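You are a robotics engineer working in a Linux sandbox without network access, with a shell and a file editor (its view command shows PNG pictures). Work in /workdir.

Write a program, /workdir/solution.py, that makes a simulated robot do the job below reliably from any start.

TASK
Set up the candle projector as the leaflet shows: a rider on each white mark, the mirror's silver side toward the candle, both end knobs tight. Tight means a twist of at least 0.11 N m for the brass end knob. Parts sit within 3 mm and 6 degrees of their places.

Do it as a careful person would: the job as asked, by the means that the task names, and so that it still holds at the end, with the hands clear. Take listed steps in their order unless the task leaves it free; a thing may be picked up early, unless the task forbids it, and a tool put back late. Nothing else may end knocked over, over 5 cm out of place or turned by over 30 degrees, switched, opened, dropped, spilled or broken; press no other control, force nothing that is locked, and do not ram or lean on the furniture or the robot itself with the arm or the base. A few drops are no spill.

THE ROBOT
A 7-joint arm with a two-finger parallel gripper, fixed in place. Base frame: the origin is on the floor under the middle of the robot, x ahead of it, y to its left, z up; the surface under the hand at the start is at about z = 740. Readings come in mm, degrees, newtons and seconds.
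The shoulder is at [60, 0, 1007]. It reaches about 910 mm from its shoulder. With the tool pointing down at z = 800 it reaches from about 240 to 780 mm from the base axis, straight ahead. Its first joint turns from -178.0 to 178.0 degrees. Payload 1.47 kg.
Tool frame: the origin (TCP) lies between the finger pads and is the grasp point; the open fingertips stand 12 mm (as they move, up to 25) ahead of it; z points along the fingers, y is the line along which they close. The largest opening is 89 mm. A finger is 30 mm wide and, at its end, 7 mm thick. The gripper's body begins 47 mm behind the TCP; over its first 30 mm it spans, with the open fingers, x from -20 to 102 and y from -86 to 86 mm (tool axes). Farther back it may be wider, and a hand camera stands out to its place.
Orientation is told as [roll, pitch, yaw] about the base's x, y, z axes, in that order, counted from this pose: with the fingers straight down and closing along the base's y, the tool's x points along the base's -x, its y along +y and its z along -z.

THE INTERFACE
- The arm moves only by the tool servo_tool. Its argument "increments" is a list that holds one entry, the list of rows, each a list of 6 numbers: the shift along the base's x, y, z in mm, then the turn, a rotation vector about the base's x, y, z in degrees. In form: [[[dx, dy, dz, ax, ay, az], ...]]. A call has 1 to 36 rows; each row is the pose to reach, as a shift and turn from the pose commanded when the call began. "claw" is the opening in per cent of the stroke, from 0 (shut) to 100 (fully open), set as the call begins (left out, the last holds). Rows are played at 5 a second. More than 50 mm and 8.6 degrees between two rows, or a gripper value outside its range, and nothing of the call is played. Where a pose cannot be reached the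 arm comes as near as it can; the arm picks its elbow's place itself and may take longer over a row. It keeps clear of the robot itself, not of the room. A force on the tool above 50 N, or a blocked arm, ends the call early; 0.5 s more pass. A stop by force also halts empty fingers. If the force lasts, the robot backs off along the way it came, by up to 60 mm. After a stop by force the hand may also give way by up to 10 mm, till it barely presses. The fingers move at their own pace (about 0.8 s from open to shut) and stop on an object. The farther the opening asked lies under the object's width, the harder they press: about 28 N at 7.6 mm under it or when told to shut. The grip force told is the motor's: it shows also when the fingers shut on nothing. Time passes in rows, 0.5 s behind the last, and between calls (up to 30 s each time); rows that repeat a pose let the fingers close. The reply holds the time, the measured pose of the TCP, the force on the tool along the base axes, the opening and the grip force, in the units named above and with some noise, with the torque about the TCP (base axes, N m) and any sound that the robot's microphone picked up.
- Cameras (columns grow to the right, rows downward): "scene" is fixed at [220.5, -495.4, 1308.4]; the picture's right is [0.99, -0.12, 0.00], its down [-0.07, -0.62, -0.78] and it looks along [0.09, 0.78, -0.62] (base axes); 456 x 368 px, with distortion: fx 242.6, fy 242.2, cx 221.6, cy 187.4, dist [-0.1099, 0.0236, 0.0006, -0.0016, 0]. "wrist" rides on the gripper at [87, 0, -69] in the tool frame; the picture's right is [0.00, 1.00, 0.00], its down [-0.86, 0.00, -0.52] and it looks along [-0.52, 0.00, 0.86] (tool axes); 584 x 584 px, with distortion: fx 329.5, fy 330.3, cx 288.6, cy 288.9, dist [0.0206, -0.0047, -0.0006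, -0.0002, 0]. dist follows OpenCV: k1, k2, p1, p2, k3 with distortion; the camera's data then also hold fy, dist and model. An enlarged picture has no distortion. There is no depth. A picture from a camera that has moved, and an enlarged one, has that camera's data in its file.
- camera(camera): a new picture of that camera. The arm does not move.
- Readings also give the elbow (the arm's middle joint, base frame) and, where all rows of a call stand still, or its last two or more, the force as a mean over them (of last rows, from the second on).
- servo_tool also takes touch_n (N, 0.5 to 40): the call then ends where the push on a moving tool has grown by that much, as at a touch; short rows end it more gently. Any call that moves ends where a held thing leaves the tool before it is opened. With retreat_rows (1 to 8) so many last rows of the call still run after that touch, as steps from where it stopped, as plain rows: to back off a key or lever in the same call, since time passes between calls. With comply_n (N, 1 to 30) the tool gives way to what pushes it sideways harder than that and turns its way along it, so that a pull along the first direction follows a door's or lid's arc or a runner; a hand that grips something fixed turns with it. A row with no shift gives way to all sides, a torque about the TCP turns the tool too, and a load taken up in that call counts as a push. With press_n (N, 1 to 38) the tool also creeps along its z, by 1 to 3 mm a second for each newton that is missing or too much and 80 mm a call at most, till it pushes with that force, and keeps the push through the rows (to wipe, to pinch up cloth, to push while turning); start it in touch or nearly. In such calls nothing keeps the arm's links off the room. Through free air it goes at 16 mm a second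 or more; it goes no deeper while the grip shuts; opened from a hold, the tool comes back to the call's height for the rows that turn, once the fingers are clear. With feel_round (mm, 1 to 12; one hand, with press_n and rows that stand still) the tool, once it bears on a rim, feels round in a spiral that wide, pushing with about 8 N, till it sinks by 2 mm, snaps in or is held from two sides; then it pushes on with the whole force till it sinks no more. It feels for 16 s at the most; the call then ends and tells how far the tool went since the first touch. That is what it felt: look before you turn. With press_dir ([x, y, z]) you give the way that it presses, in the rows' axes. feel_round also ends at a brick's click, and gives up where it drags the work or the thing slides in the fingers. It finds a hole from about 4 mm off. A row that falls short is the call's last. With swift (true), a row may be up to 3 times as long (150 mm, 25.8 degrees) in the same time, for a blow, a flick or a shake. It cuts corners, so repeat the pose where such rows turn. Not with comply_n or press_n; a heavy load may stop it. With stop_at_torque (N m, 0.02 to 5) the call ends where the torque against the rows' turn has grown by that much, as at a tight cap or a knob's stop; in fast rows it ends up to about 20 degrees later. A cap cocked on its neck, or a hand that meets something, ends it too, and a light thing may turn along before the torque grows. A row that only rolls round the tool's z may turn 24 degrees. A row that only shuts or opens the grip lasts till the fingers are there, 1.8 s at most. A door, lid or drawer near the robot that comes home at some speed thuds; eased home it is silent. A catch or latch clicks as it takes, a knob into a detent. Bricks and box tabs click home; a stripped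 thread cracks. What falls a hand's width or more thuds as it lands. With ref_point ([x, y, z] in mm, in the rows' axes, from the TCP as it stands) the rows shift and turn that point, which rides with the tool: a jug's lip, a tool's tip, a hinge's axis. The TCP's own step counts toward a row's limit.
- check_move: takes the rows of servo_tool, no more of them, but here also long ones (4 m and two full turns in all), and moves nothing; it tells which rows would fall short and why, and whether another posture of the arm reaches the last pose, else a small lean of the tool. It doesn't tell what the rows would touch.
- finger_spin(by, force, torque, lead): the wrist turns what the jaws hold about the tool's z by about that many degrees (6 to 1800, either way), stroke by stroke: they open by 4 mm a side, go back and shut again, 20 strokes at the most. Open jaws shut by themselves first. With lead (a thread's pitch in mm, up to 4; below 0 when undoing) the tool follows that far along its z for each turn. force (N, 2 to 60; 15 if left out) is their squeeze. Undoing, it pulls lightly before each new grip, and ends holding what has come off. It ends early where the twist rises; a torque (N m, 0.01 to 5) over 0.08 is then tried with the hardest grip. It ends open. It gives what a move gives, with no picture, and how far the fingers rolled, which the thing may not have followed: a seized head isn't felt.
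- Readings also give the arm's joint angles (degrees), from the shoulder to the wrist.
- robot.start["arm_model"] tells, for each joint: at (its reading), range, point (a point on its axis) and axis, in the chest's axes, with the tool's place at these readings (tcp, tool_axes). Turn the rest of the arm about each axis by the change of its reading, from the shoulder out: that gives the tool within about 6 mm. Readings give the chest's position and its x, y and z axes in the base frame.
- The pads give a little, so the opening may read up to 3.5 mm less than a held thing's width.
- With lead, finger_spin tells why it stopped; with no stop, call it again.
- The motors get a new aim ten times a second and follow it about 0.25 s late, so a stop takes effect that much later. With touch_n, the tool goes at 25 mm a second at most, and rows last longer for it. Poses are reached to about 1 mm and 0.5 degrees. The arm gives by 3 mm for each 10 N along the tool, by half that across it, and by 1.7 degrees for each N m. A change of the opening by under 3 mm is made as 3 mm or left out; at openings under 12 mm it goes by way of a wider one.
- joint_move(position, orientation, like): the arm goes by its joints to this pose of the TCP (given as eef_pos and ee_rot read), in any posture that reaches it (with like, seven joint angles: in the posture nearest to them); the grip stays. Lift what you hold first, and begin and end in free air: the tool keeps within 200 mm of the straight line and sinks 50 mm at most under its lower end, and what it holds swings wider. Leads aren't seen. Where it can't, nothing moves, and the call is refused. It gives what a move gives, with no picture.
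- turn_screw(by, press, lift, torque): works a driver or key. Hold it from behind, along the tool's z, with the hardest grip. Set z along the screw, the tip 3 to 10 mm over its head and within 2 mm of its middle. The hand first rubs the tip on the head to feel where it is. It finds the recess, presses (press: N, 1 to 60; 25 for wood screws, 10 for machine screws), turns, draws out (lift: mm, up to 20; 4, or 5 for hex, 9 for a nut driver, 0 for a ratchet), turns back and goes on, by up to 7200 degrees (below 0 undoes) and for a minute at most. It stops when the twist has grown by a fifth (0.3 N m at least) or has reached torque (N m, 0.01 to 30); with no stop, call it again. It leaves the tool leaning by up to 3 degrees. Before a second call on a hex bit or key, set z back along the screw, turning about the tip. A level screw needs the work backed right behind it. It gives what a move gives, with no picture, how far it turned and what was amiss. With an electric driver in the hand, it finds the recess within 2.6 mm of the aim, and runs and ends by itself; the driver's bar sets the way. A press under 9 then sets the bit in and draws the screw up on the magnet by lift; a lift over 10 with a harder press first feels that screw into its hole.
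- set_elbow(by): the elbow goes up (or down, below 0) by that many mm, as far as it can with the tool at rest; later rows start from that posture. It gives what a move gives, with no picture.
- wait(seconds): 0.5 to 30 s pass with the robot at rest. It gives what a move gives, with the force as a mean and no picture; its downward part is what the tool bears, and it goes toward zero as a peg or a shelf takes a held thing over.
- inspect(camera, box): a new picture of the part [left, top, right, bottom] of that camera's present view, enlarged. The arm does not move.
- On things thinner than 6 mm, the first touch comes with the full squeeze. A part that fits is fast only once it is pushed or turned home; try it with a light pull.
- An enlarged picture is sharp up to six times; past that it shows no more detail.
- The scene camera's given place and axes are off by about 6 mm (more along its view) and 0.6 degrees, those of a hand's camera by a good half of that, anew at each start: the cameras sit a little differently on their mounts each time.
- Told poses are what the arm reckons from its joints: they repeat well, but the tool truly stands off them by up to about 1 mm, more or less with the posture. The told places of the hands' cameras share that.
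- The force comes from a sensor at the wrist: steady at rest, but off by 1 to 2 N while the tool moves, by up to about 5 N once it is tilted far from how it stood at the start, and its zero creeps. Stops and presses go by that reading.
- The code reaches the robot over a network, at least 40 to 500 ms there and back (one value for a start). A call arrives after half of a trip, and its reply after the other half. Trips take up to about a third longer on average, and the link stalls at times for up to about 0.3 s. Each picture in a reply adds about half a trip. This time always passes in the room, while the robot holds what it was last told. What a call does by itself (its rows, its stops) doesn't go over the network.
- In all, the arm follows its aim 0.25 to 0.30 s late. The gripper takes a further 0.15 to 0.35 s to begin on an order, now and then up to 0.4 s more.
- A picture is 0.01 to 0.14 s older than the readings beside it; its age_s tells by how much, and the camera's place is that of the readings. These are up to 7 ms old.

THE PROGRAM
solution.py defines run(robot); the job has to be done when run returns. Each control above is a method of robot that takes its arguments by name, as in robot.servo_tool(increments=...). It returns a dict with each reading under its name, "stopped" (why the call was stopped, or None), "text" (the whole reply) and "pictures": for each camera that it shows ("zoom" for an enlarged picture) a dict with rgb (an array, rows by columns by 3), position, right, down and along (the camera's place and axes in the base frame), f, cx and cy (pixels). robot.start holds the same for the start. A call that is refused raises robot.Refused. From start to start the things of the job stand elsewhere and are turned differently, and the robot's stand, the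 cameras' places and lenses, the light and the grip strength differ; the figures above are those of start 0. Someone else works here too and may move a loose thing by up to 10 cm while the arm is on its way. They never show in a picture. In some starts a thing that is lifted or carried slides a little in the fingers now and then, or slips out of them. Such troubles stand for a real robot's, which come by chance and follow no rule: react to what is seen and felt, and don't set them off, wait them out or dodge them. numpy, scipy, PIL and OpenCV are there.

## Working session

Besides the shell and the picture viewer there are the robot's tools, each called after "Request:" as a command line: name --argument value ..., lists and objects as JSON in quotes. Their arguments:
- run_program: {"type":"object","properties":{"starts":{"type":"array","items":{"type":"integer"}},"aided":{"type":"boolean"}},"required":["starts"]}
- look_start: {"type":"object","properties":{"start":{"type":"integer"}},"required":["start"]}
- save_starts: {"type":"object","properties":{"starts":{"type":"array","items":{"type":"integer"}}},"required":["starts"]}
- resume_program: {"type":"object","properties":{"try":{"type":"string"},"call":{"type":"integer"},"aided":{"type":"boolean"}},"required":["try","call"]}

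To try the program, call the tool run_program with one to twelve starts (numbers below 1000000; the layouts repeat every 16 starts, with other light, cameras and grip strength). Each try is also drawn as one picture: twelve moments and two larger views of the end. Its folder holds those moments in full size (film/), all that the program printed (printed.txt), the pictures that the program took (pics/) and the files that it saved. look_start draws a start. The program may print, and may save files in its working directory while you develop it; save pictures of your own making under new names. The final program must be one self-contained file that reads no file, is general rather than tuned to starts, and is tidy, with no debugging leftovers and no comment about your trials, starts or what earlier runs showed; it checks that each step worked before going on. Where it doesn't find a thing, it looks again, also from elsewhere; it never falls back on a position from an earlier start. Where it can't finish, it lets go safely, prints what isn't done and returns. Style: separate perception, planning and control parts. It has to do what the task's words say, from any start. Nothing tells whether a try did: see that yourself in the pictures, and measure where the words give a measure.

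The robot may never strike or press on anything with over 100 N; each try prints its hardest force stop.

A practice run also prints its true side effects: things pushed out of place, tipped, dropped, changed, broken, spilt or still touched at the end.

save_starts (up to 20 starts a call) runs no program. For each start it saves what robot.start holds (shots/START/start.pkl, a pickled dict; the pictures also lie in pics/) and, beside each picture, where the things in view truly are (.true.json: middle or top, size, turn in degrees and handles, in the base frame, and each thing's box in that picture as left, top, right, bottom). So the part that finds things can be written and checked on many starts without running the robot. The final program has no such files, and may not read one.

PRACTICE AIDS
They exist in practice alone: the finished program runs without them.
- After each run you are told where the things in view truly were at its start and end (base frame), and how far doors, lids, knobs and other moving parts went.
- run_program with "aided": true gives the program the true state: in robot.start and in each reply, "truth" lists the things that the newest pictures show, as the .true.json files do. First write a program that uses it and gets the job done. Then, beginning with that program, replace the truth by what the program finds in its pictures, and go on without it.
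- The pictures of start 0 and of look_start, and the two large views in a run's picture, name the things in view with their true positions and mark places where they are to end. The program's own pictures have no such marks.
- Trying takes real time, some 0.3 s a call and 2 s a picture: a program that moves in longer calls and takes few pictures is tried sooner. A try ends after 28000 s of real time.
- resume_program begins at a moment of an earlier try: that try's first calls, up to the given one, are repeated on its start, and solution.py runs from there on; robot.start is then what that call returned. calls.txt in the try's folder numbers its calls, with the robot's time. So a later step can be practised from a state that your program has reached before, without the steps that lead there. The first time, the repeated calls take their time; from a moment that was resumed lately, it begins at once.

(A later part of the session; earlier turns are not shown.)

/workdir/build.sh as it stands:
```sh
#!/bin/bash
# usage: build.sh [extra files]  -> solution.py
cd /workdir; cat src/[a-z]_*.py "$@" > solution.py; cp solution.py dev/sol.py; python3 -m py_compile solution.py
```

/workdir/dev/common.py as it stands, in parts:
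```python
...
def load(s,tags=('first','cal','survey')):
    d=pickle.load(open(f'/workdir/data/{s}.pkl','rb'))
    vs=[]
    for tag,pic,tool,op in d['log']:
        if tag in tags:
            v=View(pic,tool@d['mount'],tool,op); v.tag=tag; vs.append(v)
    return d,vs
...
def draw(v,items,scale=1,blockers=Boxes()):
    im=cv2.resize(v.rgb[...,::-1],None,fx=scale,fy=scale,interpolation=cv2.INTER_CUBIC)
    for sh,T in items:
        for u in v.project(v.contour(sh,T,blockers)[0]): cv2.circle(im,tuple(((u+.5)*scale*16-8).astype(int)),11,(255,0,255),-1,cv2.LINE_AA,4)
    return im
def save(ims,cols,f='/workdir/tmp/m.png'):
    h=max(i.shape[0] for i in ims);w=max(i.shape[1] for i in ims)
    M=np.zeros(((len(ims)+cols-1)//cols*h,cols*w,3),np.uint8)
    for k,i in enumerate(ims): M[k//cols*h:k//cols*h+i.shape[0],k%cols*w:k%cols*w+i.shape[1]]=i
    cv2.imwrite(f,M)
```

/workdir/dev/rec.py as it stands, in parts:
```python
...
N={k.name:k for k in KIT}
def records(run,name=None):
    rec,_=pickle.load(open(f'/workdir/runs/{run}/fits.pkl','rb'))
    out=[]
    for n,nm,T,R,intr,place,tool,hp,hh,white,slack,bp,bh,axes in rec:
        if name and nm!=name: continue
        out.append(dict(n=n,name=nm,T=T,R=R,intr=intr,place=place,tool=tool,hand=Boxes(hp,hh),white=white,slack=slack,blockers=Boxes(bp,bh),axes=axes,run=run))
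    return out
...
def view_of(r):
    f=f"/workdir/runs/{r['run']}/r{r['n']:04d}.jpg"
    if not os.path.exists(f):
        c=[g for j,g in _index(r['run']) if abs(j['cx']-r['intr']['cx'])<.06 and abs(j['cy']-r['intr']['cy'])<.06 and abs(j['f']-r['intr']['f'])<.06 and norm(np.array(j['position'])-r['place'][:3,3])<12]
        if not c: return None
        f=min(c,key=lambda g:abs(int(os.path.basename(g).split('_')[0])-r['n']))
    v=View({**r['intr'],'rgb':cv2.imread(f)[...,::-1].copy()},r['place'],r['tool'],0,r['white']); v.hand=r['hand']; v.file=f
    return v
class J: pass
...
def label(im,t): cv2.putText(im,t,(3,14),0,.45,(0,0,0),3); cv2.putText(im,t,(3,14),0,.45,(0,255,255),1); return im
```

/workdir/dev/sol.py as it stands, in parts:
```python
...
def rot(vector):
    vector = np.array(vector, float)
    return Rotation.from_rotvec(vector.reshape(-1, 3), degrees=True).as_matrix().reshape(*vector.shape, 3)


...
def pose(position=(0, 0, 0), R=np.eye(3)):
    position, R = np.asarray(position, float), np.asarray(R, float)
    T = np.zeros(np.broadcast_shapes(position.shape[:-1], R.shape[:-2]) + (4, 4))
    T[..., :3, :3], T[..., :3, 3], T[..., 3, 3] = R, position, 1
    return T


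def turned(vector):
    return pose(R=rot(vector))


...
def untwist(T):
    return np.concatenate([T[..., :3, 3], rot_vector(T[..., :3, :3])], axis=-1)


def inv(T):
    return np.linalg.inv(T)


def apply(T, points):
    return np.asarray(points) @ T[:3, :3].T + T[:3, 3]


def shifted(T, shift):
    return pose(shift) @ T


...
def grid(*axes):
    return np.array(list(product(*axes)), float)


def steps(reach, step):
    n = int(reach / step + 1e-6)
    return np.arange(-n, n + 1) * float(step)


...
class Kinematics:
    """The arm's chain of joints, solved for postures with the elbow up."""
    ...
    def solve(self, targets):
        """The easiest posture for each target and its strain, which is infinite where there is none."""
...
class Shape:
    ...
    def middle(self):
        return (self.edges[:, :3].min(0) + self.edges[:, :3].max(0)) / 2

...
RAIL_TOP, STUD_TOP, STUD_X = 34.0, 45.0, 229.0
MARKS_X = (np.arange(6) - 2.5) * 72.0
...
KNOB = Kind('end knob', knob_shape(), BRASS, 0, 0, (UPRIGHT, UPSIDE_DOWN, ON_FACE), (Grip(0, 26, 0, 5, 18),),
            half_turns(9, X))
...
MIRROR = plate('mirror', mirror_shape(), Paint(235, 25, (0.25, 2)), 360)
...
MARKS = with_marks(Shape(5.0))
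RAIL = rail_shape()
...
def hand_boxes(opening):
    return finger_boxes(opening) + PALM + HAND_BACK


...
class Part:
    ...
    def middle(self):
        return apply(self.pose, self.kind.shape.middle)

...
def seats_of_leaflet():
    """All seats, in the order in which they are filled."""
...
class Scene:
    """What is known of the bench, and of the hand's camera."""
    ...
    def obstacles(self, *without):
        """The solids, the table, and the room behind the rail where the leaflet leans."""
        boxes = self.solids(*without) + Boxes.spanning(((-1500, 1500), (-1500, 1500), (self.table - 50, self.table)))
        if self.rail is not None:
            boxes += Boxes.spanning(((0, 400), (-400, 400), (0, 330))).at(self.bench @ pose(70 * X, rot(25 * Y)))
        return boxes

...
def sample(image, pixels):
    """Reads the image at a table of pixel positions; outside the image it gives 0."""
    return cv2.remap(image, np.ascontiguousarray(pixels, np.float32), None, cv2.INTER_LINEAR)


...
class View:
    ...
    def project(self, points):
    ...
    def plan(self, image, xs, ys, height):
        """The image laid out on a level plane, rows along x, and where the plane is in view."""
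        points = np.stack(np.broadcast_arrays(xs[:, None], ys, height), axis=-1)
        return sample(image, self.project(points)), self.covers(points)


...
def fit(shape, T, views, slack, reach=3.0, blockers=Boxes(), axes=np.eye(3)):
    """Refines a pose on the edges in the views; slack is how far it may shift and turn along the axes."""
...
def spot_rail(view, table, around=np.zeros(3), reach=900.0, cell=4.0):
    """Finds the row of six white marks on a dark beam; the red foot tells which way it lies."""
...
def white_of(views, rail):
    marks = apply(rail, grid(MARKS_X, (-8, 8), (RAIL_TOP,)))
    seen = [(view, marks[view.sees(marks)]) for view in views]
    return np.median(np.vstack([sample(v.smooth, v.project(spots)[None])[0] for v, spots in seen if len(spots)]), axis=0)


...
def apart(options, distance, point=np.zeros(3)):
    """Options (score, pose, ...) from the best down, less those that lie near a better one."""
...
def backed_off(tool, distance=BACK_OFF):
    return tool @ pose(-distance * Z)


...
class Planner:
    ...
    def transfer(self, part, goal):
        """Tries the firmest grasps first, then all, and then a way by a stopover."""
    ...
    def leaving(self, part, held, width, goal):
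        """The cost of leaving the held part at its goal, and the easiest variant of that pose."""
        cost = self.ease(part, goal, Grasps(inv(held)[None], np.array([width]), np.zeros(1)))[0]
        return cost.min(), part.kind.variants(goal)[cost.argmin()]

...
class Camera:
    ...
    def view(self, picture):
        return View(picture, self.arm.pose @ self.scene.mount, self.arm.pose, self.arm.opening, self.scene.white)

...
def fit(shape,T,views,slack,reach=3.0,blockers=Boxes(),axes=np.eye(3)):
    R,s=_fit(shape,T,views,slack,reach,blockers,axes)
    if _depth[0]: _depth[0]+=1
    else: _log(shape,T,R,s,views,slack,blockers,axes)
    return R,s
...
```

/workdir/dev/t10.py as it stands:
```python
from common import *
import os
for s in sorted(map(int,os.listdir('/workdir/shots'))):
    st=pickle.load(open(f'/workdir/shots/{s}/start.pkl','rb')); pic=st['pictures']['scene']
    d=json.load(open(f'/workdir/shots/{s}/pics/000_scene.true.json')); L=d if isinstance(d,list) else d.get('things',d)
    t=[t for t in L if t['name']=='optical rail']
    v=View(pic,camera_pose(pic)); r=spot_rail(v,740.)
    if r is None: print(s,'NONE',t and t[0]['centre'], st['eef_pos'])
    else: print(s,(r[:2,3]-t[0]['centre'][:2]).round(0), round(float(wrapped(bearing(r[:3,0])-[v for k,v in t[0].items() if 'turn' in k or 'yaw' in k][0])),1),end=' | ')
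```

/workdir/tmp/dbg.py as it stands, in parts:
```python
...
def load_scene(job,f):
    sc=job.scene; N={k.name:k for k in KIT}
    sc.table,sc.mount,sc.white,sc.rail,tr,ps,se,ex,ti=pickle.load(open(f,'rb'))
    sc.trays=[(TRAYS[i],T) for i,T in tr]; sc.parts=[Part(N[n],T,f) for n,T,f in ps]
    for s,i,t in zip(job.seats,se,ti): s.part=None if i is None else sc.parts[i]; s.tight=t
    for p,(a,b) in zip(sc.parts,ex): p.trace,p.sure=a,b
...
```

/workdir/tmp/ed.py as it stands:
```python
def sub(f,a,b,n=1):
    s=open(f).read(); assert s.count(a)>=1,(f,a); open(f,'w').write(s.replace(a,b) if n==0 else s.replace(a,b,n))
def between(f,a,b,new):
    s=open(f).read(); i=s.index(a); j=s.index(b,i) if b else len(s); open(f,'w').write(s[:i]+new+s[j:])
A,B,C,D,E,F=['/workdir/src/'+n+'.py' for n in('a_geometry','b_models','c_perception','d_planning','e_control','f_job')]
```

View /workdir/tmp/m.png

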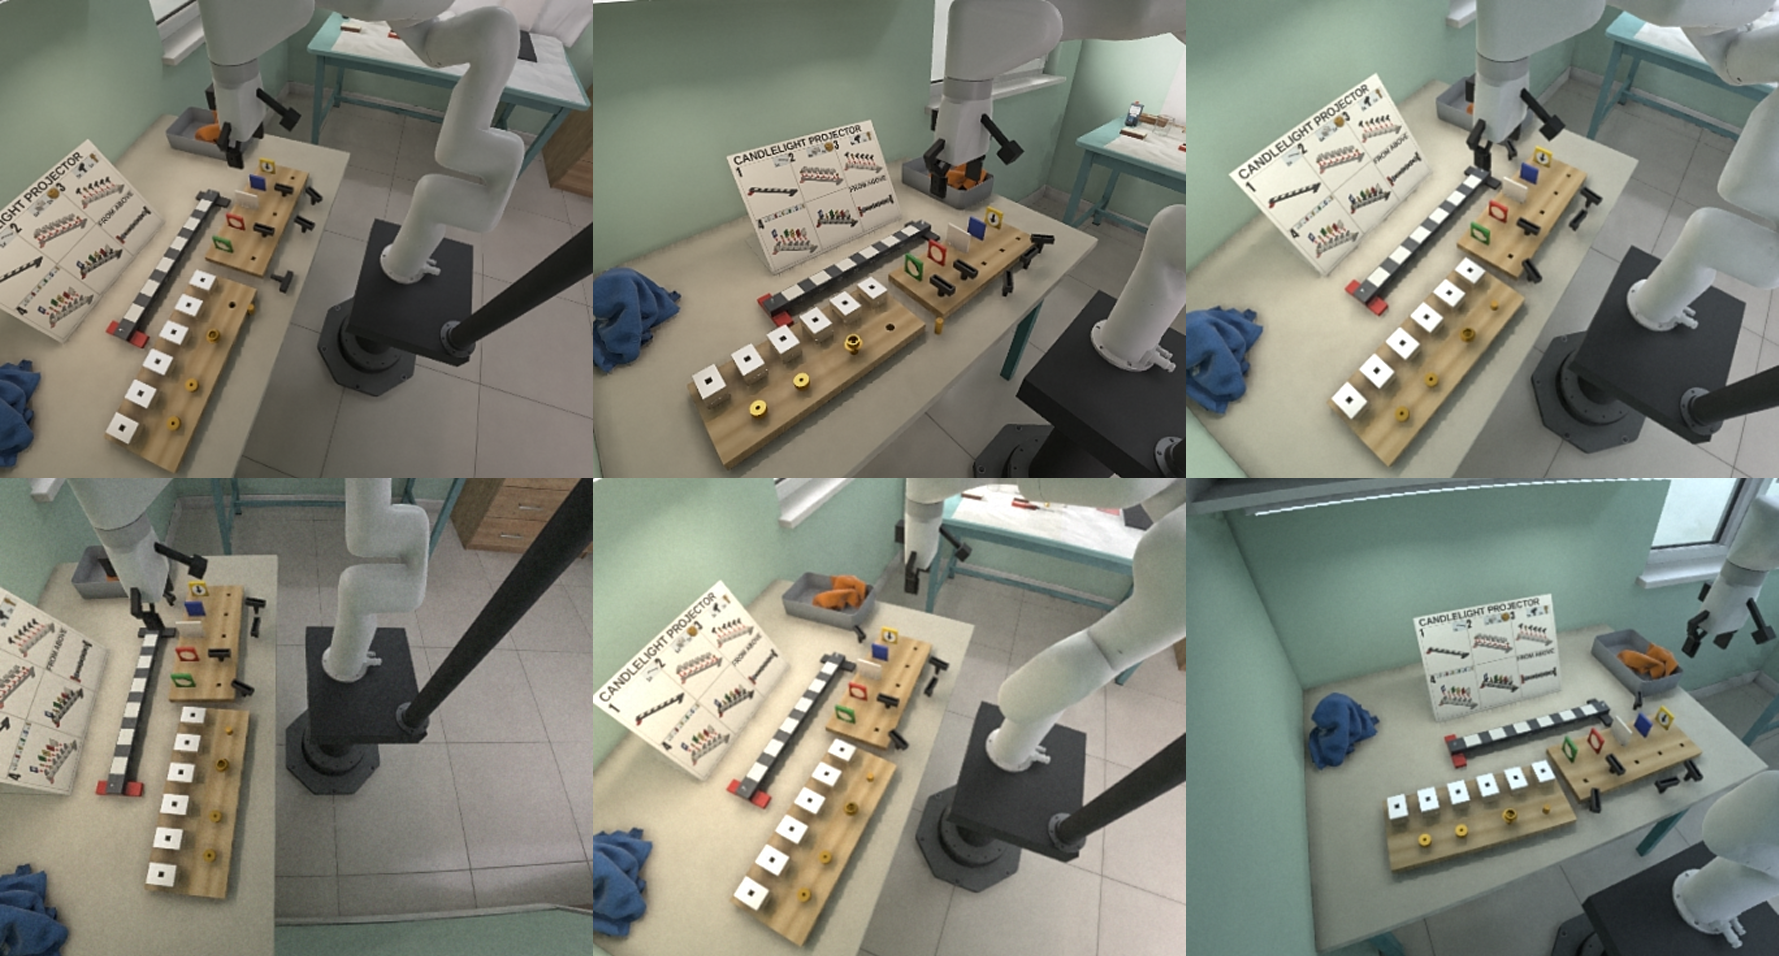

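```bash
cd /workdir && export OMP_NUM_THREADS=1 OPENBLAS_NUM_THREADS=1 && cat > tmp/e1.py <<'E'
exec(open('/workdir/tmp/ed.py').read())
between(C,'def spot_rail(','def white_of(','''def spot_rail(view, table, around=np.zeros(3), reach=900.0, cell=4.0):
    """Finds the row of six white marks on a dark beam; the red foot tells which way it lies."""
    xs, ys = around[0] + steps(reach, cell), around[1] + steps(reach, cell)
    colours, seen = view.plan(view.smooth, xs, ys, table + RAIL_TOP)
    border, rows = int(230 / cell), []
    layers = [(np.pad(np.where(seen, cv2.blur(np.log(light + 10), (3, 3)), np.float32('nan')), border,
                      constant_values=np.nan), grid(places, (-10, 10)))
              for light, places in ((colours.min(2), MARKS_X), (colours.max(2), steps(216, 72)))]
    for yaw in np.arange(0, 180, 1.5):
        R = rot(Z * yaw)
        marks, gaps = [np.array([layer[i:i + len(xs), j:j + len(ys)] for i, j in
                                 np.rint(spots @ R[:2, :2].T / cell).astype(int) + border]) for layer, spots in layers]
        score = np.nan_to_num(marks.min(0) - gaps.max(0) + 0.3 * (marks.mean(0) - gaps.mean(0)))
        i, j = np.unravel_index(score.argmax(), score.shape)
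        if score[i, j] > 0.3:
            rows.append((score[i, j], pose((xs[i], ys[j], table), R)))
    foot = grid(steps(8, 8) - STUD_X, (-46, -38, 38, 46), (14,))
    for _, rail in apart(rows, 40):
        rail, _ = fit(MARKS, rail, [view], (20, 20, 0.1, 0.1, 0.1, 4), reach=10)
        for T in (rail, rail @ turned(Z * 180)):
            red, green, _ = sample(view.smooth, view.project(apply(T, foot))[None])[0].T
            if np.mean(red > 1.6 * green + 10) > 0.2:
                return T
    return None


''')
E
python3 tmp/e1.py && ./build.sh && cd dev && sed -i 's/    foot = grid(steps(8, 8) - STUD_X/    print([round(float(r[0]),2) for r in apart(rows,40)],end=" ")\n&/' sol.py && python3 t10.py
```

```text
[0.53] 0 [-10. -17.] -0.3 | [0.61] 1 [13. 20.] -0.5 | [0.7] 2 [-15.  -8.] -0.1 | [0.59] 3 [-9. -1.] 0.2 | [0.69] 4 [ 3. -8.] -0.3 | [0.74, 0.53] 5 [-2. -5.] 0.4 | [0.81] 6 [-0.  4.] 0.0 | [0.64] 7 [ 3. 17.] -0.3 | [0.65] 8 [-14.  -8.] 0.3 | [0.57] 9 [-3. 12.] 0.5 | [0.74] 10 [ 7. -0.] -0.3 | [0.75] 11 [-10.  -7.] -0.1 | [0.75] 12 [ 9. -6.] -0.1 | [0.6] 13 [-6.  6.] 0.1 | [0.68] 14 [1. 3.] 0.9 | [0.62] 15 [-14. -11.] 1.1 | [0.7] 28 [-10.   7.] -1.3 | [0.64] 32 [ 7. 10.] -0.0 | [0.7, 0.35] 33 [-19.   6.] 0.2 | [0.6] 34 [-2. -8.] 0.4 | [0.67] 35 [ 1. -4.] -0.6 | [0.68] 36 [-6. 13.] -0.2 | [0.78, 0.48] 37 [-4.  1.] 0.2 | [0.68] 38 [-6. -5.] -0.8 | [0.43] 39 [-7. 19.] -0.1 | [0.67, 0.32] 40 [-0.  9.] -0.0 | [0.79] 41 [5. 6.] 0.1 | [0.75] 42 [ -3. -10.] -0.1 | [0.57] 43 [-10.   8.] 0.0 | [0.54] 44 [-13.   4.] -0.3 | [0.58] 45 [ 5. 12.] -0.1 | [0.61] 46 [2. 3.] 1.0 | [0.51] 47 [ -3. -11.] -0.2 | [0.69] 48 [ 4. 20.] -0.8 | [0.8] 49 [ 6. -7.] -0.2 | [0.83] 50 [ 7. -2.] 0.2 | [0.82] 51 [10. -3.] -0.3 | [0.58] 52 [2. 3.] -0.1 | [0.81, 0.49] 53 [-4. -2.] -0.6 | [0.69] 54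 [-10.  -0.] -0.3 | [0.58] 55 [ 3. 15.] -0.6 | [0.67] 56 [ 2. -4.] 0.1 | [0.7] 57 [1. 8.] -0.3 | [0.62] 58 [  1. -17.] 0.8 | [0.57] 59 [-3. -4.] -0.0 | [0.76] 60 [ 0. -6.] -0.1 | [0.63] 61 [12.  7.] -0.1 | [0.67] 62 [  4. -11.] 0.5 | [0.63] 63 [-4.  2.] 0.2 | [0.59] 64 [-8. -7.] 0.0 | [0.59] 65 [ 2. 22.] -0.2 | [0.67] 66 [ 1. -6.] 0.0 | [0.99] 67 [-9.  1.] 0.2 | [0.82] 68 [2. 3.] -0.3 | [0.71, 0.4] 69 [ 7. -5.] 1.2 | [0.79] 70 [-7.  6.] 0.2 | 
```

```bash
cd /workdir && sed -i 's/(colours.max(2), steps(216, 72))/(colours.max(2), MARKS_X[1:] - 36)/' src/c_perception.py && ./build.sh && cd dev && sed -i 's/    foot = grid(steps(8, 8) - STUD_X/    print([round(float(r[0]),2) for r in apart(rows,40)],end=" ")\n&/' sol.py && python3 t10.py; cd ..; awk -F'[][ ]' '$2>=68 && $2<=125' runs/024_start26/log.txt; sed -n 69,90p runs/024_start26/arm.txt | cut -c1-260
```

```text
[0.58, 0.43] 0 [-10. -17.] -0.3 | [0.74] 1 [13. 20.] -0.5 | [0.74, 0.46] 2 [-15.  -8.] -0.1 | [0.58] 3 [-9. -1.] 0.2 | [0.69, 0.43] 4 [ 3. -8.] -0.3 | [0.74, 0.52] 5 [-2. -5.] 0.4 | [0.8, 0.37] 6 [-0.  4.] 0.0 | [0.75, 0.34] 7 [ 3. 17.] -0.3 | [0.65, 0.6] 8 [-14.  -8.] 0.3 | [0.74, 0.44] 9 [-3. 12.] 0.5 | [0.74, 0.4] 10 [ 7. -0.] -0.3 | [0.76, 0.56] 11 [-10.  -7.] -0.1 | [0.74, 0.63] 12 [ 9. -6.] -0.1 | [0.68] 13 [-6.  6.] 0.1 | [0.67] 14 [1. 3.] 0.9 | [0.75, 0.39] 15 [-14. -11.] 1.1 | [0.7, 0.54] 28 [-10.   7.] -1.3 | [0.64, 0.5] 32 [ 7. 10.] -0.0 | [0.7, 0.62, 0.37] 33 [-19.   6.] 0.2 | [0.59] 34 [-2. -8.] 0.4 | [0.67, 0.35] 35 [ 1. -4.] -0.6 | [0.68, 0.35] 36 [-6. 13.] -0.2 | [0.78, 0.5] 37 [-4.  1.] 0.2 | [0.68, 0.45] 38 [-6. -5.] -0.8 | [0.56] 39 [-7. 19.] -0.1 | [0.67, 0.56, 0.5] 40 [-0.  9.] -0.0 | [0.78, 0.61] 41 [5. 6.] 0.1 | [0.75, 0.58] 42 [ -3. -10.] -0.1 | [0.67, 0.48] 43 [-10.   8.] 0.0 | [0.71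] 44 [-13.   4.] -0.3 | [0.57, 0.41] 45 [ 5. 12.] -0.1 | [0.6, 0.45] 46 [2. 3.] 1.0 | [0.61, 0.39] 47 [ -3. -11.] -0.2 | [0.75] 48 [ 4. 20.] -0.8 | [0.79, 0.68] 49 [ 6. -7.] -0.2 | [0.83, 0.57] 50 [ 7. -2.] 0.2 | [0.82, 0.41] 51 [10. -3.] -0.3 | [0.65, 0.31] 52 [2. 3.] -0.1 | [0.79, 0.5] 53 [-4. -2.] -0.6 | [0.68, 0.57] 54 [-10.  -0.] -0.3 | [0.6] 55 [ 3. 15.] -0.6 | [0.66, 0.53] 56 [ 2. -4.] 0.1 | [0.7, 0.41] 57 [1. 8.] -0.3 | [0.62, 0.35] 58 [  1. -17.] 0.8 | [0.68, 0.51] 59 [-3. -4.] -0.0 | [0.76, 0.63] 60 [ 0. -6.] -0.1 | [0.63, 0.58, 0.47] 61 [12.  7.] -0.1 | [0.66, 0.49] 62 [  4. -11.] 0.5 | [0.63, 0.42] 63 [-4.  2.] 0.2 | [0.58, 0.45] 64 [-8. -7.] 0.0 | [0.58] 65 [ 2. 22.] -0.2 | [0.66] 66 [ 1. -6.] 0.0 | [0.98, 0.59] 67 [-9.  1.] 0.2 | [0.82, 0.47] 68 [2. 3.] -0.3 | [0.71, 0.43, 0.3] 69 [ 7. -5.] 1.2 | [0.78, 0.39] 70 [-7.  6.] 0.2 | [68 68s] calibration 1.0
[68 68s] survey [] [396.49 606.24 740.38   0.02  -0.02 -44.97]
[68 68s] == the knob at the red foot
[68 68s] plan end knob [ 62.3  646.84 773.41] tilt 20.0 w 26 
[72 104s]    fit end knob 0.93 [ 0.35 -0.43 -0.05  0.06  0.15  0.  ] 
[77 114s] TROUBLE the fingers did not close on the end knob
[77 114s] == the knob at the red foot
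[77 114s] plan end knob [  5.41 703.01 773.15] tilt 19.98 w 26 
[82 122s]    fit end knob 0.92 [ 0.23 -0.55 -0.05  0.04  0.16 -0.  ] 
[83 124s]       settle [-0.14 -0.19 -0.84 -0.07  0.14 -0.1 ]
[89 131s]    fit end knob 0.96 [ 0.15  0.25 -0.19 -0.02  0.57  0.  ] 
[89 131s] TROUBLE the end knob cannot be set in as it is held
[89 131s] == the knob at the red foot
[92 139s]    fit end knob 1.00 [ 0.08  0.08 -0.12 -0.01 -0.1   0.  ] 
[93 140s]       settle [ 0.13 -0.43  0.81  0.33  0.21  0.15]
[106 160s]    fit rail 0.90 [-0.24 -0.16 -0.08  0.   -0.    0.01] 
[110 164s]    fit rail 0.91 [ 0.09  0.21 -0.02 -0.01  0.   -0.08] 
[110 164s] plan end knob [464.65 299.44 773.31] tilt 20.0 w 26 
[115 173s]    fit end knob 0.94 [ 0.07 -0.78 -0.04 -0.11  0.11  0.  ] 
[116 175s]       settle [ 0.52 -0.49  0.42 -0.15  0.02 -0.08]
[122 183s]    fit end knob 0.96 [-0.1   0.25 -0.52 -0.01  0.06 -0.  ] 
[125 190s]    fit end knob 0.95 [ 0.06  0.01 -0.13  0.01 -0.2   0.  ] 
[125 190s]    fit rail 0.93 [ 0.49 -0.37  0.03  0.    0.    0.02] 
88 wait  {'seconds': 0.5} [5.6, 702.7, 827.2] [-0.3, 19.8, -90.0] F [-0.2, -0.2, -0.1] T [-0.01, 0.0, -0.01] w 25.2 q [95, 42, 0, 87, -2, 31, 6] 
90 servo (28, [458.1, -403.3, -5.3, -0.4, -0.5, 66.5])  [464.2, 299.6, 822.3] [-0.1, 19.1, -23.7] F [0.0, -0.5, 0.0] T [0.05, 0.0, -0.02] w 25.2 q [31, 25, -1, 108, 18, 60, -137] 
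91 wait  {'seconds': 0.5} [463.5, 299.5, 821.9] [-0.2, 19.2, -23.7] F [0.4, 0.1, -0.6] T [-0.02, 0.07, 0.01] w 25.2 q [31, 25, -1, 108, 18, 60, -137] 
93 servo (3, [-0.1, -0.1, -18.9, 0.0, 0.1, -0.0]) {'touch_n': 4.0} [463.6, 299.9, 803.1] [-0.2, 19.2, -23.7] F [-0.2, -0.3, -0.5] T [0.03, -0.01, -0.01] w 25.2 q [31, 27, -1, 108, 19, 58, -138] 
94 servo (1, [0.1, -0.4, 0.8, 0.3, 0.2, 0.1]) {'touch_n': 4.0} [463.9, 299.2, 803.9] [0.0, 19.7, -23.7] F [-0.1, -0.3, -0.6] T [0.05, 0.0, -0.02] w 25.2 q [31, 27, -1, 108, 19, 58, -138] 
95 servo (10, [0.0, 0.0, -14.0, -0.0, -0.0, 0.0]) {'touch_n': 3.0} [464.0, 298.9, 797.2] [0.0, 19.6, -23.6] F [-0.1, -0.1, -0.3] T [0.02, 0.01, 0.0] w 25.2 q [32, 28, -2, 108, 20, 58, -139] ["stopped in row 8: the force on the tool changed by as much as was as
96 servo (2, [0.0, 0.0, 0.0, 0.0, 0.0, 0.0]) {'claw': 42.84} [464.0, 298.9, 797.2] [0.0, 19.6, -23.6] F [-0.1, 0.0, -0.2] T [0.01, 0.02, 0.0] w 37.6 q [32, 28, -2, 108, 20, 58, -139] 
97 servo (6, [16.9, -7.4, 51.8, 0.0, 0.0, 0.0])  [480.7, 291.3, 849.2] [0.0, 19.6, -23.6] F [-0.2, -0.1, -0.1] T [0.02, 0.0, 0.0] w 37.6 q [31, 25, -3, 104, 18, 65, -138] 
98 servo (1, [0.0, 0.0, 20.2, 0.0, 0.0, 0.0])  [480.1, 291.3, 868.7] [0.0, 19.6, -23.7] F [-0.1, -0.2, -0.4] T [0.03, 0.02, 0.0] w 37.6 q [30, 23, -2, 103, 18, 68, -137] 
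99 joint   [347.2, 556.6, 1005.1] [0.0, 20.1, -135.0] F [-0.3, -0.1, 0.2] T [-0.01, -0.02, -0.01] w 37.6 q [66, 16, -2, 98, -8, 48, 24] 
100 servo (1, [0.0, 0.0, 0.0, 0.0, 0.0, 0.0]) {'claw': 100.0} [347.5, 556.1, 1004.6] [0.0, 20.0, -135.0] F [0.0, 0.0, 0.0] T [-0.02, 0.02, 0.0] w 88.7 q [66, 16, -2, 98, -8, 48, 24] 
101 wait  {'seconds': 0.5} [347.5, 556.1, 1004.7] [0.0, 20.0, -135.0] F [-0.3, 0.1, -0.1] T [-0.03, -0.03, -0.01] w 88.7 q [66, 16, -2, 98, -8, 48, 24] 
103 joint   [222.8, 758.4, 892.2] [-0.1, -20.1, 44.9] F [-0.1, -0.1, -0.1] T [0.0, 0.0, 0.0] w 88.7 q [80, 61, 3, 41, -16, 62, -138] 
104 servo (1, [0.0, 0.0, 0.0, 0.0, 0.0, 0.0]) {'claw': 100.0} [223.0, 758.3, 892.6] [0.0, -20.1, 44.8] F [-0.1, -0.1, 0.1] T [-0.01, 0.02, 0.0] w 88.7 q [80, 61, 3, 41, -16, 62, -138] 
105 wait  {'seconds': 0.5} [223.0, 758.3, 892.5] [0.0, -20.1, 44.8] F [-0.1, 0.0, -0.1] T [-0.01, 0.01, 0.0] w 88.7 q [80, 61, 3, 41, -16, 62, -138] 
107 joint   [564.2, 446.3, 894.1] [0.0, -10.0, 15.2] F [0.1, 0.0, 0.6] T [-0.02, 0.02, 0.0] w 88.7 q [43, 37, 0, 79, -5, 55, -150] 
108 servo (1, [0.0, 0.0, 0.0, 0.0, 0.0, 0.0]) {'claw': 100.0} [563.1, 447.0, 893.8] [0.0, -10.0, 15.2] F [-0.5, 0.1, 0.2] T [-0.03, -0.06, 0.0] w 88.7 q [43, 37, 0, 79, -5, 55, -150] 
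109 wait  {'seconds': 0.5} [563.1, 447.0, 893.6] [0.0, -10.0, 15.2] F [-0.3, 0.0, 0.1] T [-0.01, -0.04, 0.0] w 88.7 q [43, 37, 0, 79, -5, 55, -150] 
111 joint   [481.9, 292.3, 869.8] [0.1, 19.7, -23.4] F [0.1, -0.3, 0.3] T [0.03, 0.02, -0.01] w 88.7 q [28, 23, 0, 102, 17, 68, -136] 
112 servo (1, [0.0, 0.0, -15.0, 0.0, 0.0, 0.0]) {'claw': 42.84} [481.7, 292.3, 854.3] [0.0, 20.0, -23.5] F [0.0, -0.1, -0.1] T [0.01, 0.03, -0.01] w 38.0 q [28, 25, 0, 103, 17, 66, -137] 
113 servo (1, [0.0, 0.0, -4.4, -0.0, -0.0, -0.0]) {'touch_n': 6.0} [481.8, 292.1, 850.0] [0.0, 20.1, -23.5] F [-0.1, -0.3, 0.1] T [0.04, 0.01, -0.01] w 38.0 q [28, 25, 0, 103, 17, 66, -137] 
114 wait  {'seconds': 0.5} [481.7, 292.0, 850.0] [0.0, 20.0, -23.5] F [-0.1, -0.1, -0.2] T [0.0, 0.03, 0.01] w 38.0 q [28, 25, 0, 103, 17, 66, -137] 
```

```bash
cd /workdir && grep -E "^(7[0-9]|8[0-7]) " runs/024_start26/arm.txt | cut -c1-330; echo; grep -E "^(7[0-9]) " runs/024_start15/arm.txt | cut -c1-330; echo;  grep -E "^(7[0-9]) " runs/024_start27/arm.txt | cut -c1-330
```

```text
70 servo (1, [0.0, 0.0, -6.4, 0.0, 0.0, -0.0]) {'claw': 42.84} [62.4, 628.1, 850.2] [0.1, 20.1, -89.9] F [-0.5, -0.1, 0.1] T [0.0, -0.03, -0.01] w 37.6 q [91, 26, -1, 109, 1, 24, -1] 
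71 wait  {'seconds': 0.5} [62.5, 628.1, 850.2] [0.1, 20.1, -89.9] F [-0.3, -0.3, 0.4] T [0.01, -0.01, -0.01] w 37.6 q [91, 26, -1, 109, 1, 24, -1] 
73 servo (4, [0.5, 8.1, -23.6, 0.1, 0.1, 0.0]) {'touch_n': 4.0} [62.3, 636.2, 826.8] [0.0, 20.1, -89.9] F [0.1, -0.2, 0.1] T [0.01, 0.05, 0.01] w 37.6 q [91, 30, -1, 108, 1, 22, -1] 
74 servo (10, [-0.0, 10.3, -28.2, 0.0, 0.0, -0.0]) {'touch_n': 3.0} [62.5, 646.5, 798.4] [0.0, 20.1, -89.9] F [-0.1, -0.2, -0.1] T [0.02, 0.01, 0.01] w 37.6 q [90, 35, -1, 105, 1, 20, -1] 
75 servo (2, [0.0, 0.0, 0.0, 0.0, 0.0, -0.0]) {'claw': 0.0} [62.4, 646.5, 798.3] [0.1, 20.1, -89.9] F [-0.1, -0.2, -0.1] T [0.02, 0.01, 0.0] w 0.0 q [90, 35, -1, 105, 1, 20, -1] 
76 servo (2, [0.0, 0.0, 0.0, 0.0, 0.0, -0.0]) {'claw': 42.84} [62.4, 646.5, 798.3] [0.1, 20.1, -89.9] F [0.0, -0.2, -0.1] T [0.03, 0.02, 0.0] w 38.0 q [90, 35, -1, 105, 1, 20, -1] 
77 servo (6, [0.1, -18.9, 51.7, -0.0, 0.0, -0.0])  [62.6, 627.9, 850.0] [0.1, 20.1, -89.9] F [-0.1, 0.0, -0.1] T [-0.02, 0.0, 0.0] w 38.0 q [90, 26, 0, 109, 1, 24, -1] 
78 servo (1, [0.0, 0.0, 6.5, -0.0, 0.0, -0.0])  [62.6, 628.0, 856.0] [0.1, 20.1, -89.9] F [0.0, -0.2, 0.1] T [0.01, 0.04, 0.01] w 38.0 q [90, 26, 0, 109, 1, 25, -1] 
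79 joint   [5.5, 685.3, 856.1] [0.1, 20.0, -89.9] F [0.0, -0.1, -0.1] T [0.01, 0.02, 0.0] w 38.0 q [96, 36, -1, 92, -2, 32, 7] 
80 servo (1, [0.0, 0.0, -6.6, -0.0, 0.0, -0.0]) {'claw': 42.84} [5.4, 684.8, 850.4] [0.0, 20.1, -89.9] F [-0.1, 0.0, 0.3] T [-0.01, 0.01, -0.01] w 38.0 q [96, 36, -1, 93, -2, 31, 7] 
81 wait  {'seconds': 0.5} [5.4, 684.3, 850.1] [0.0, 20.1, -89.9] F [0.0, 0.0, 0.3] T [-0.03, 0.02, 0.01] w 38.0 q [96, 36, -1, 93, -2, 31, 7] 
83 servo (4, [0.4, 8.0, -23.6, 0.0, 0.2, -0.0]) {'touch_n': 4.0} [5.9, 692.7, 827.1] [0.0, 20.1, -89.9] F [-0.2, -0.2, 0.3] T [-0.01, 0.0, 0.0] w 38.0 q [96, 40, -1, 91, -2, 29, 7] 
84 servo (1, [-0.1, -0.2, -0.8, -0.1, 0.1, -0.1]) {'touch_n': 4.0} [6.1, 692.6, 825.9] [-0.3, 19.8, -90.0] F [-0.3, -0.4, 0.4] T [0.03, -0.01, -0.01] w 38.0 q [95, 40, 0, 90, -2, 30, 6] 
85 servo (10, [-0.1, 10.3, -28.2, 0.0, 0.0, -0.0]) {'touch_n': 3.0} [5.4, 703.1, 797.7] [-0.3, 19.8, -90.0] F [-0.1, -0.1, 0.4] T [-0.01, 0.01, 0.01] w 38.0 q [95, 45, 0, 87, -2, 28, 6] 
86 servo (2, [0.0, 0.0, 0.0, 0.0, 0.0, 0.0]) {'claw': 0.0} [5.3, 703.0, 797.4] [-0.3, 19.8, -90.0] F [0.0, -0.2, 0.1] T [0.04, 0.03, 0.01] w 25.2 q [95, 45, 0, 87, -2, 28, 6] 
87 servo (6, [0.0, 0.0, 30.0, 0.0, 0.0, 0.0]) {'touch_n': 10.0} [5.5, 702.6, 827.3] [-0.3, 19.8, -90.0] F [-0.1, -0.5, -0.2] T [0.04, 0.02, 0.0] w 25.2 q [95, 42, 0, 87, -2, 31, 6] 

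70 servo (1, [0.0, 0.0, -9.3, 0.0, -0.0, 0.0]) {'claw': 42.84} [400.6, 427.0, 847.7] [0.0, -0.2, -105.1] F [-0.2, 0.1, 0.0] T [-0.02, -0.04, 0.0] w 38.4 q [49, 22, 2, 108, -1, 50, -23] 
71 wait  {'seconds': 0.5} [400.6, 426.9, 847.7] [0.0, -0.2, -105.1] F [-0.1, 0.1, 0.0] T [-0.02, -0.03, 0.0] w 38.4 q [49, 22, 2, 108, -1, 50, -23] 
73 servo (4, [0.4, -0.0, -24.9, 0.0, 0.0, 0.0]) {'touch_n': 4.0} [401.3, 427.1, 822.4] [0.0, -0.2, -105.1] F [0.0, -0.1, -0.3] T [0.02, 0.0, -0.01] w 38.4 q [49, 25, 2, 109, -2, 46, -22] 
74 servo (10, [-0.0, 0.0, -30.0, -0.0, -0.0, 0.0]) {'touch_n': 3.0} [401.2, 427.3, 793.2] [0.0, -0.2, -105.1] F [0.0, -0.2, -0.2] T [0.01, -0.01, -0.01] w 38.4 q [49, 28, 2, 110, -2, 42, -22] 
75 servo (2, [0.0, 0.0, 0.0, -0.0, -0.0, 0.0]) {'claw': 0.0} [401.2, 427.2, 793.3] [0.0, -0.2, -105.1] F [-0.1, -0.1, 0.1] T [0.0, -0.02, -0.01] w 0.0 q [49, 28, 2, 110, -2, 42, -22] 
76 servo (2, [0.0, 0.0, 0.0, -0.0, -0.0, 0.0]) {'claw': 42.84} [401.2, 427.2, 793.3] [0.0, -0.2, -105.1] F [0.0, -0.2, -0.1] T [0.02, 0.0, -0.01] w 38.0 q [49, 28, 2, 110, -2, 42, -22] 
77 servo (6, [0.0, -0.0, 55.0, -0.0, -0.0, 0.0])  [400.6, 426.9, 847.7] [0.0, -0.1, -105.1] F [0.0, -0.3, 0.0] T [0.03, -0.02, -0.02] w 38.0 q [49, 22, 3, 108, -2, 50, -22] 
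78 servo (1, [0.0, 0.0, 4.4, -0.0, -0.0, 0.0])  [400.5, 427.3, 852.1] [0.0, -0.2, -105.1] F [-0.2, -0.2, -0.2] T [0.03, -0.04, -0.01] w 38.0 q [49, 22, 3, 108, -2, 50, -22] 
79 joint   [396.9, 507.3, 852.3] [-0.2, 0.0, -44.9] F [0.0, 0.1, -0.1] T [-0.02, -0.03, -0.01] w 38.0 q [56, 33, 0, 90, 0, 57, -79] 

70 servo (1, [0.0, 0.0, -9.6, 0.0, -0.0, -0.0]) {'claw': 42.84} [400.4, 365.5, 848.5] [0.0, 0.0, -74.9] F [-0.1, 0.1, 0.1] T [-0.02, -0.03, 0.0] w 38.4 q [44, 14, 3, 120, -1, 46, -57] 
71 wait  {'seconds': 0.5} [400.3, 365.4, 848.4] [0.0, 0.1, -74.9] F [-0.2, 0.3, -0.1] T [-0.05, -0.03, 0.0] w 38.4 q [44, 14, 3, 120, -1, 46, -57] 
73 servo (4, [0.5, -0.1, -25.0, 0.0, 0.0, -0.0]) {'touch_n': 4.0} [400.8, 365.0, 823.7] [0.0, 0.0, -74.9] F [-0.2, 0.1, 0.0] T [-0.01, -0.03, 0.0] w 38.4 q [44, 17, 3, 121, -1, 42, -57] 
74 servo (10, [-0.0, -0.0, -30.0, 0.0, 0.0, 0.0]) {'touch_n': 3.0} [400.8, 365.7, 793.6] [0.0, 0.0, -74.9] F [-0.1, 0.0, 0.1] T [-0.01, -0.01, 0.02] w 38.4 q [44, 21, 3, 122, -2, 38, -57] 
75 servo (2, [0.0, 0.0, 0.0, -0.0, -0.0, 0.0]) {'claw': 0.0} [400.8, 365.8, 793.6] [0.0, 0.1, -74.9] F [-0.2, 0.1, 0.2] T [0.0, -0.02, 0.01] w 25.2 q [44, 21, 3, 122, -2, 38, -57] 
76 servo (6, [0.0, 0.0, 30.0, -0.0, -0.0, 0.0]) {'touch_n': 10.0} [401.2, 365.7, 815.8] [0.1, 0.1, -74.9] F [-0.4, 0.0, 0.2] T [-0.02, -0.05, 0.01] w 0.0 q [44, 18, 4, 121, -2, 41, -57] ['stopped in row 5: the held thing left the tool; the commanded pose is now the measured one']
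77 wait  {'seconds': 1.0} [400.9, 365.9, 815.6] [0.0, 0.0, -74.9] F [-0.2, -0.2, 0.0] T [0.02, -0.02, 0.0] w 0.0 q [44, 18, 4, 121, -2, 41, -57] 
78 servo (1, [0.0, 0.0, 37.1, 0.0, 0.0, 0.0])  [400.5, 365.6, 852.6] [0.0, 0.1, -74.9] F [-0.2, -0.2, 0.0] T [0.02, -0.02, 0.02] w 0.0 q [43, 14, 4, 120, -1, 46, -57] 
79 joint   [398.1, 307.4, 955.2] [0.2, 16.1, -89.9] F [-0.2, 0.0, 0.2] T [-0.05, 0.01, -0.01] w 0.0 q [36, -8, 1, 131, 17, 48, -63] 
```

```bash
cd /workdir && export OMP_NUM_THREADS=1 OPENBLAS_NUM_THREADS=1 && ./build.sh tmp/dbg.py && ls runs/024_start26/scene*.pkl | head -5; awk -F'[][ ]' '$2>=505 && $2<=560' runs/024_start22/log.txt; cat >> dev/rec.py <<'E'
def load_job(run,n,start=None):
    job=J(); start=start or int(run.split('start')[1])%16
    st=pickle.load(open(f'/workdir/shots/{start}/start.pkl','rb')); kin=Kinematics(st)
    job.scene=sc=Scene(740,None,kin.shoulder); job.seats=seats_of_leaflet(); load_scene(job,f'/workdir/runs/{run}/scene{n}.pkl'); job.planner=Planner(kin,sc); job.start=st
    return job
E
cat > dev/t11.py <<'E'
from rec import *
import glob
for run,n,k,seat_i in (('024_start26',77,KNOB,0),('024_start22',None,MIRROR,14)):
    if n is None: n=max(x for x in [int(f.split('scene')[-1][:-4]) for f in glob.glob(f'/workdir/runs/{run}/scene*.pkl')] if x<530)
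    job=load_job(run,n); sc=job.scene; P=job.planner
    if k is KNOB: part=min([p for p in sc.parts if p.kind is k],key=lambda p:p.middle[0])
    else: part=[p for p in sc.parts if p.kind is k][0]
    goal=sc.goal(job.seats[seat_i]); plan=P.transfer(part,goal); print(untwist(plan.grasp),plan.width)
    held=inv(plan.grasp); print(P.leaving(part,held,plan.width,goal)[0])
    g=P.leaving(part,held,plan.width,goal)[1]; tool=g@plan.grasp
    print(P.kinematics.solve(np.array([tool,shifted(tool,-8*Z),backed_off(tool),shifted(tool,90*Z)])))
    print([hand_boxes(plan.width+12).gaps(backed_off(tool,d)[None],sc.obstacles(part)) for d in (0,20,45)])
E
cd dev; python3 t11.py; python3 -c "
import pickle;print(pickle.load(open('/workdir/shots/0/start.pkl','rb'))['arm_model']['range'])"
```

```text
runs/024_start26/scene1006.pkl
runs/024_start26/scene1032.pkl
runs/024_start26/scene202.pkl
runs/024_start26/scene206.pkl
runs/024_start26/scene307.pkl
[506 1027s]    fit slotted holder 0.96 [-0.26  0.35  0.09  0.22  0.19 -0.15] 
[510 1038s]    fit slotted holder 0.95 [ 0.11 -0.01 -0.12  0.   -0.38  0.01] 
[510 1038s]    fit rider 0.99 [ 0.09  0.11 -0.11  0.09  0.03  0.15] 
[513 1041s]    fit slotted holder 0.97 [-0.03  0.02  0.09  0.01 -0.09  0.01] 
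[513 1041s]    fit rider 0.96 [-0.18  0.08 -0.06  0.05  0.02  0.13] 
[515 1046s] insert the slotted holder on mark 6 (0, 0) 4 0.8 [ 0.07  0.03  0.    0.16 -0.08  0.05] [-0.6 -0.8  0.1]
[519 1050s]    fit slotted holder 0.99 [-0.44  0.08  0.48 -0.03  0.04  0.11] 
[519 1050s] placed the slotted holder on mark 6 0.99 [-0.37 -0.26  0.48] [-0.06  0.01  0.11]
[519 1050s] == the mirror
[519 1050s] plan mirror [487.74 265.86 781.39] tilt 20.14 w 50 
[524 1061s]    fit mirror 1.00 [ 0.41 -0.02 -0.3  -0.34 -0.4   0.12] 
[530 1070s]    fit mirror 0.80 [-0.46 -0.14 -3.85 -0.02  6.32 -0.01] x49
[530 1070s] TROUBLE the mirror cannot be set in as it is held
[530 1070s] == the mirror
[533 1079s]    fit mirror 1.00 [ 0.73  0.28  2.64  0.1  -5.67  0.05] x3
[537 1086s] plan mirror [197.92 493.11 798.07] tilt 20.0 w 50 
[542 1091s]    fit mirror 1.00 [ 0.57  0.44 -0.39 -0.04 -0.02  0.21] 
[548 1101s]    fit mirror 1.00 [ 0.47  0.19 -0.48  0.06  0.24  0.04] 
[551 1106s]    fit mirror 1.00 [ 0.03  0.04 -0.79  0.03  0.46 -0.01] 
[551 1106s]    fit slotted holder 0.98 [ 0.31  0.46  0.01 -0.04 -0.   -0.04] 
[554 1109s]    fit mirror 0.97 [ 0.12 -0.03  0.24 -0.03 -0.48 -0.05] 
[554 1109s]    fit slotted holder 0.97 [-0.12 -0.05 -0.05 -0.14 -0.13 -0.04] 
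[556 1114s] insert the mirror (0, 0) 4 -1.31 [ 0.21 -0.21  0.    0.17  0.29  0.11] [-0.5 -0.8  0.5]
[560 1118s]    fit mirror 0.99 [-0.17  0.37 -0.39 -0.07 -0.11 -0.56] 
[560 1118s] placed the mirror 0.99 [-0.38  0.15 -0.39] [ 0.03 -0.12 -0.56]
[560 1118s] == the candle
[560 1118s] plan candle [ 56.83 458.31 747.84] tilt 60.02 w 16 
[  0.34   0.    33.97 177.27   0.    31.26] 26
1.2323305913317615
(array([[77.37, 65.08,  0.  , 48.95, -1.15, 45.98,  3.  ],
       [77.37, 65.79,  0.  , 48.98, -1.16, 45.24,  3.01],
       [77.44, 54.5 ,  0.  , 59.52, -1.18, 46.  ,  3.08],
       [77.4 , 60.62,  0.  , 42.28, -0.99, 57.12,  2.76]]), array([0.36, 0.36, 0.01, 0.88]))
[array([6.15]), array([19.56]), array([30.])]
[   2.23   -0.     51.14   -0.   -160.     -0.  ] 50
0.4832901583809876
(array([[ 70.67,  49.88,   0.  ,  62.94,  21.27,  59.86, -74.  ],
       [ 70.71,  50.32,   0.  ,  63.46,  21.47,  58.94, -74.36],
       [ 68.96,  45.45,   0.  ,  62.11,  20.48,  65.34, -73.58],
       [ 70.15,  47.81,   0.  ,  52.09,  19.32,  72.15, -69.61]]), array([0.03, 0.03, 0.03, 0.22]))
[array([14.93]), array([30.]), array([30.])]
[[-175.0, 175.0], [-116.0, 118.0], [-175.0, 175.0], [-3.0, 181.0], [-175.0, 175.0], [-95.0, 178.0], [-175.0, 175.0]]
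```

```bash
cd /workdir/dev && export OMP_NUM_THREADS=1 OPENBLAS_NUM_THREADS=1 && cat > v2.py <<'E'
from rec import *
ims=[]
for a in sys.argv[2:]:
    s,n=a.split(':'); run=s if '_' in s else f'{sys.argv[1]}_start{s}'; R=[r for r in records(run) if r['n']==int(n)]
    v=view_of(R[0]); im=draw(v,[((RAIL if r['name']=='rail' else N[r['name']].shape),r['R']) for r in R])
    ims.append(label(cv2.resize(im,(440,440),interpolation=cv2.INTER_AREA),a))
save(ims,min(len(ims),4))
E
cd ..; awk -F'[][ ]' '$2>=500 && $2<=740' runs/024_start26/log.txt | grep -vE "settle" | cut -c1-170 | awk '!/fit/ || NR%1==0' | grep -E "TROUBLE|insert|placed|plan|==" | head -70
```

```text
[505 998s] insert the slotted holder on mark 1 (0, 1) 4 3.31 [ 0.07  0.8   0.   -0.2   0.13  0.32] [-0.1  0.   0.9]
[506 1000s] insert the slotted holder on mark 1 (0, 1) 8 3.41 [0.07 0.6  0.   0.25 0.24 0.43] [0.1 0.2 0.7]
[514 1008s] insert the slotted holder on mark 1 (0, -1) 4 17.68 [-0.41 -0.49  0.   -0.1   0.38  0.18] [-0.7 -0.8 -0.7]
[521 1013s] insert the slotted holder on mark 1 (2, 0) 4 18.23 [ 0.7  -1.28  0.   -0.12 -0.29  0.21] [-0.2 -1.   0.1]
[527 1018s] insert the slotted holder on mark 1 (-2, 0) 4 19.59 [-1.03  1.8   0.    0.02  0.11 -0.17] [-0.4 -0.5  1.2]
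[533 1025s] insert the slotted holder on mark 1 (1.2, 1.2) 4 3.72 [ 1.36 -0.55  0.   -0.2  -0.09 -0.08] [-0.4 -0.2  0.6]
[534 1027s] insert the slotted holder on mark 1 (1.2, 1.2) 8 3.72 [ 1.46 -0.45  0.   -0.33 -0.11 -0.02] [-0.3  0.1  0.7]
[542 1038s] insert the slotted holder on mark 1 (-1.2, -1.2) 4 3.8 [-1.75  0.61  0.   -0.14 -0.23  0.24] [-0.6 -0.6  0.7]
[543 1040s] insert the slotted holder on mark 1 (-1.2, -1.2) 8 3.9 [-0.85  0.01  0.    0.16  0.18  0.21] [-0.5 -0.8  1. ]
[551 1046s] insert the slotted holder on mark 1 (1.2, -1.2) 4 19.45 [-0.71 -1.39  0.    0.1   0.14 -0.05] [-0.6 -1.   0. ]
[558 1054s] insert the slotted holder on mark 1 (-1.2, 1.2) 4 4.23 [ 0.27  0.58  0.    0.32 -0.06  0.31] [-0.6 -0.1  0.5]
[559 1056s] insert the slotted holder on mark 1 (-1.2, 1.2) 8 4.03 [ 0.07  1.28  0.   -0.06 -0.1  -0.21] [-0.9 -0.7  0.8]
[560 1057s] TROUBLE the slotted holder does not go in
[560 1057s] == the slotted holder on mark 1
[568 1070s] plan slotted holder [101.09 671.67 790.8 ] tilt 40.0 w 58 
[587 1094s] insert the slotted holder on mark 1 (0, 0) 4 17.48 [-0.63  0.36  0.   -0.07  0.06 -0.15] [-0.7 -0.8 -0.3]
[594 1101s] insert the slotted holder on mark 1 (0, 0) 4 4.14 [-0.   -0.16  0.    0.33 -0.03  0.47] [-0.6 -0.9  0.6]
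[595 1103s] insert the slotted holder on mark 1 (0, 0) 8 4.04 [ 0.1   0.04  0.   -0.15  0.03  0.19] [0.  0.1 0.9]
[601 1110s] insert the slotted holder on mark 1 (1, 0) 4 3.96 [ 0.5  -1.11  0.    0.34 -0.21 -0.27] [-0.5 -0.7  0.5]
[602 1112s] insert the slotted holder on mark 1 (1, 0) 8 3.86 [ 0.7  -0.51  0.   -0.24  0.09 -0.26] [-0.8 -0.9  1.1]
[610 1119s] insert the slotted holder on mark 1 (-1, 0) 4 20.21 [-0.91  1.44  0.    0.25 -0.05 -0.06] [-0.7 -1.3  1.9]
[616 1126s] insert the slotted holder on mark 1 (0, 1) 4 4.12 [ 0.24  0.86  0.   -0.34  0.18 -0.  ] [-0.5 -0.6  0.7]
[617 1128s] insert the slotted holder on mark 1 (0, 1) 8 4.12 [ 0.04  0.66  0.   -0.67  0.08 -0.07] [-0.5 -0.8  0.6]
[625 1137s] insert the slotted holder on mark 1 (0, -1) 4 4.29 [-0.57 -0.87  0.   -0.26 -0.01  0.21] [-0.7 -0.5  0.6]
[626 1139s] insert the slotted holder on mark 1 (0, -1) 8 4.29 [-0.67 -0.77  0.   -0.26 -0.01  0.21] [-0.7 -0.7  1. ]
[636 1150s] insert the slotted holder on mark 1 (2, 0) 4 4.19 [ 1.49 -1.26  0.    0.52 -0.06 -0.22] [-0.5 -0.4  0.7]
[637 1152s] insert the slotted holder on mark 1 (2, 0) 8 4.19 [ 1.49 -1.26  0.    0.1   0.08  0.09] [-0.3 -0.7  0.6]
[645 1159s] insert the slotted holder on mark 1 (-2, 0) 4 19.85 [-2.2   1.17  0.    0.08 -0.17  0.34] [-0.8 -1.1  1.5]
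[653 1167s] insert the slotted holder on mark 1 (1.2, 1.2) 4 4.53 [ 1.94  0.18  0.   -0.14 -0.14  0.19] [-0.5 -0.8  1.3]
[654 1169s] insert the slotted holder on mark 1 (1.2, 1.2) 8 4.23 [ 1.64 -0.42  0.   -0.11  0.12  0.22] [-0.4 -1.5  1.1]
[662 1176s] insert the slotted holder on mark 1 (-1.2, -1.2) 4 20.48 [-1.74  0.12  0.   -0.07  0.29  0.35] [-0.8 -1.5  1.7]
[670 1185s] insert the slotted holder on mark 1 (1.2, -1.2) 4 4.15 [ 0.16 -1.35  0.    0.3   0.15  0.33] [-0.9 -1.1  0.6]
[671 1187s] insert the slotted holder on mark 1 (1.2, -1.2) 8 4.15 [ 0.56 -1.55  0.   -0.2   0.23 -0.07] [-0.8 -1.3  0.7]
[679 1194s] insert the slotted holder on mark 1 (-1.2, 1.2) 4 19.51 [-0.08  1.93  0.    0.17  0.05  0.03] [-0.6 -0.7  1.6]
[680 1194s] TROUBLE the slotted holder does not go in
[680 1194s] == the slotted holder on mark 1
[704 1241s] placed the rider on mark 1 0.96 [ 7.19  1.13 -1.28] [-0.86  0.21  0.56]
[704 1241s] TROUBLE the rider on mark 1 does not sit right
[704 1241s] == the rider on mark 1
[704 1241s] plan rider [275.22 728.26 777.04] tilt 40.23 w 56 
[725 1271s] insert the rider on mark 1 (0, 0) 4 -0.99 [ 0.45 -0.28  0.    0.07  0.36 -0.19] [-0.8 -0.7  0.6]
[729 1276s] placed the rider on mark 1 1.0 [-0.95  0.03 -1.32] [-0.16 -0.18  0.25]
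[729 1276s] == the slotted holder on mark 1
[729 1276s] plan slotted holder [101.09 671.67 790.8 ] tilt 40.0 w 58 
```

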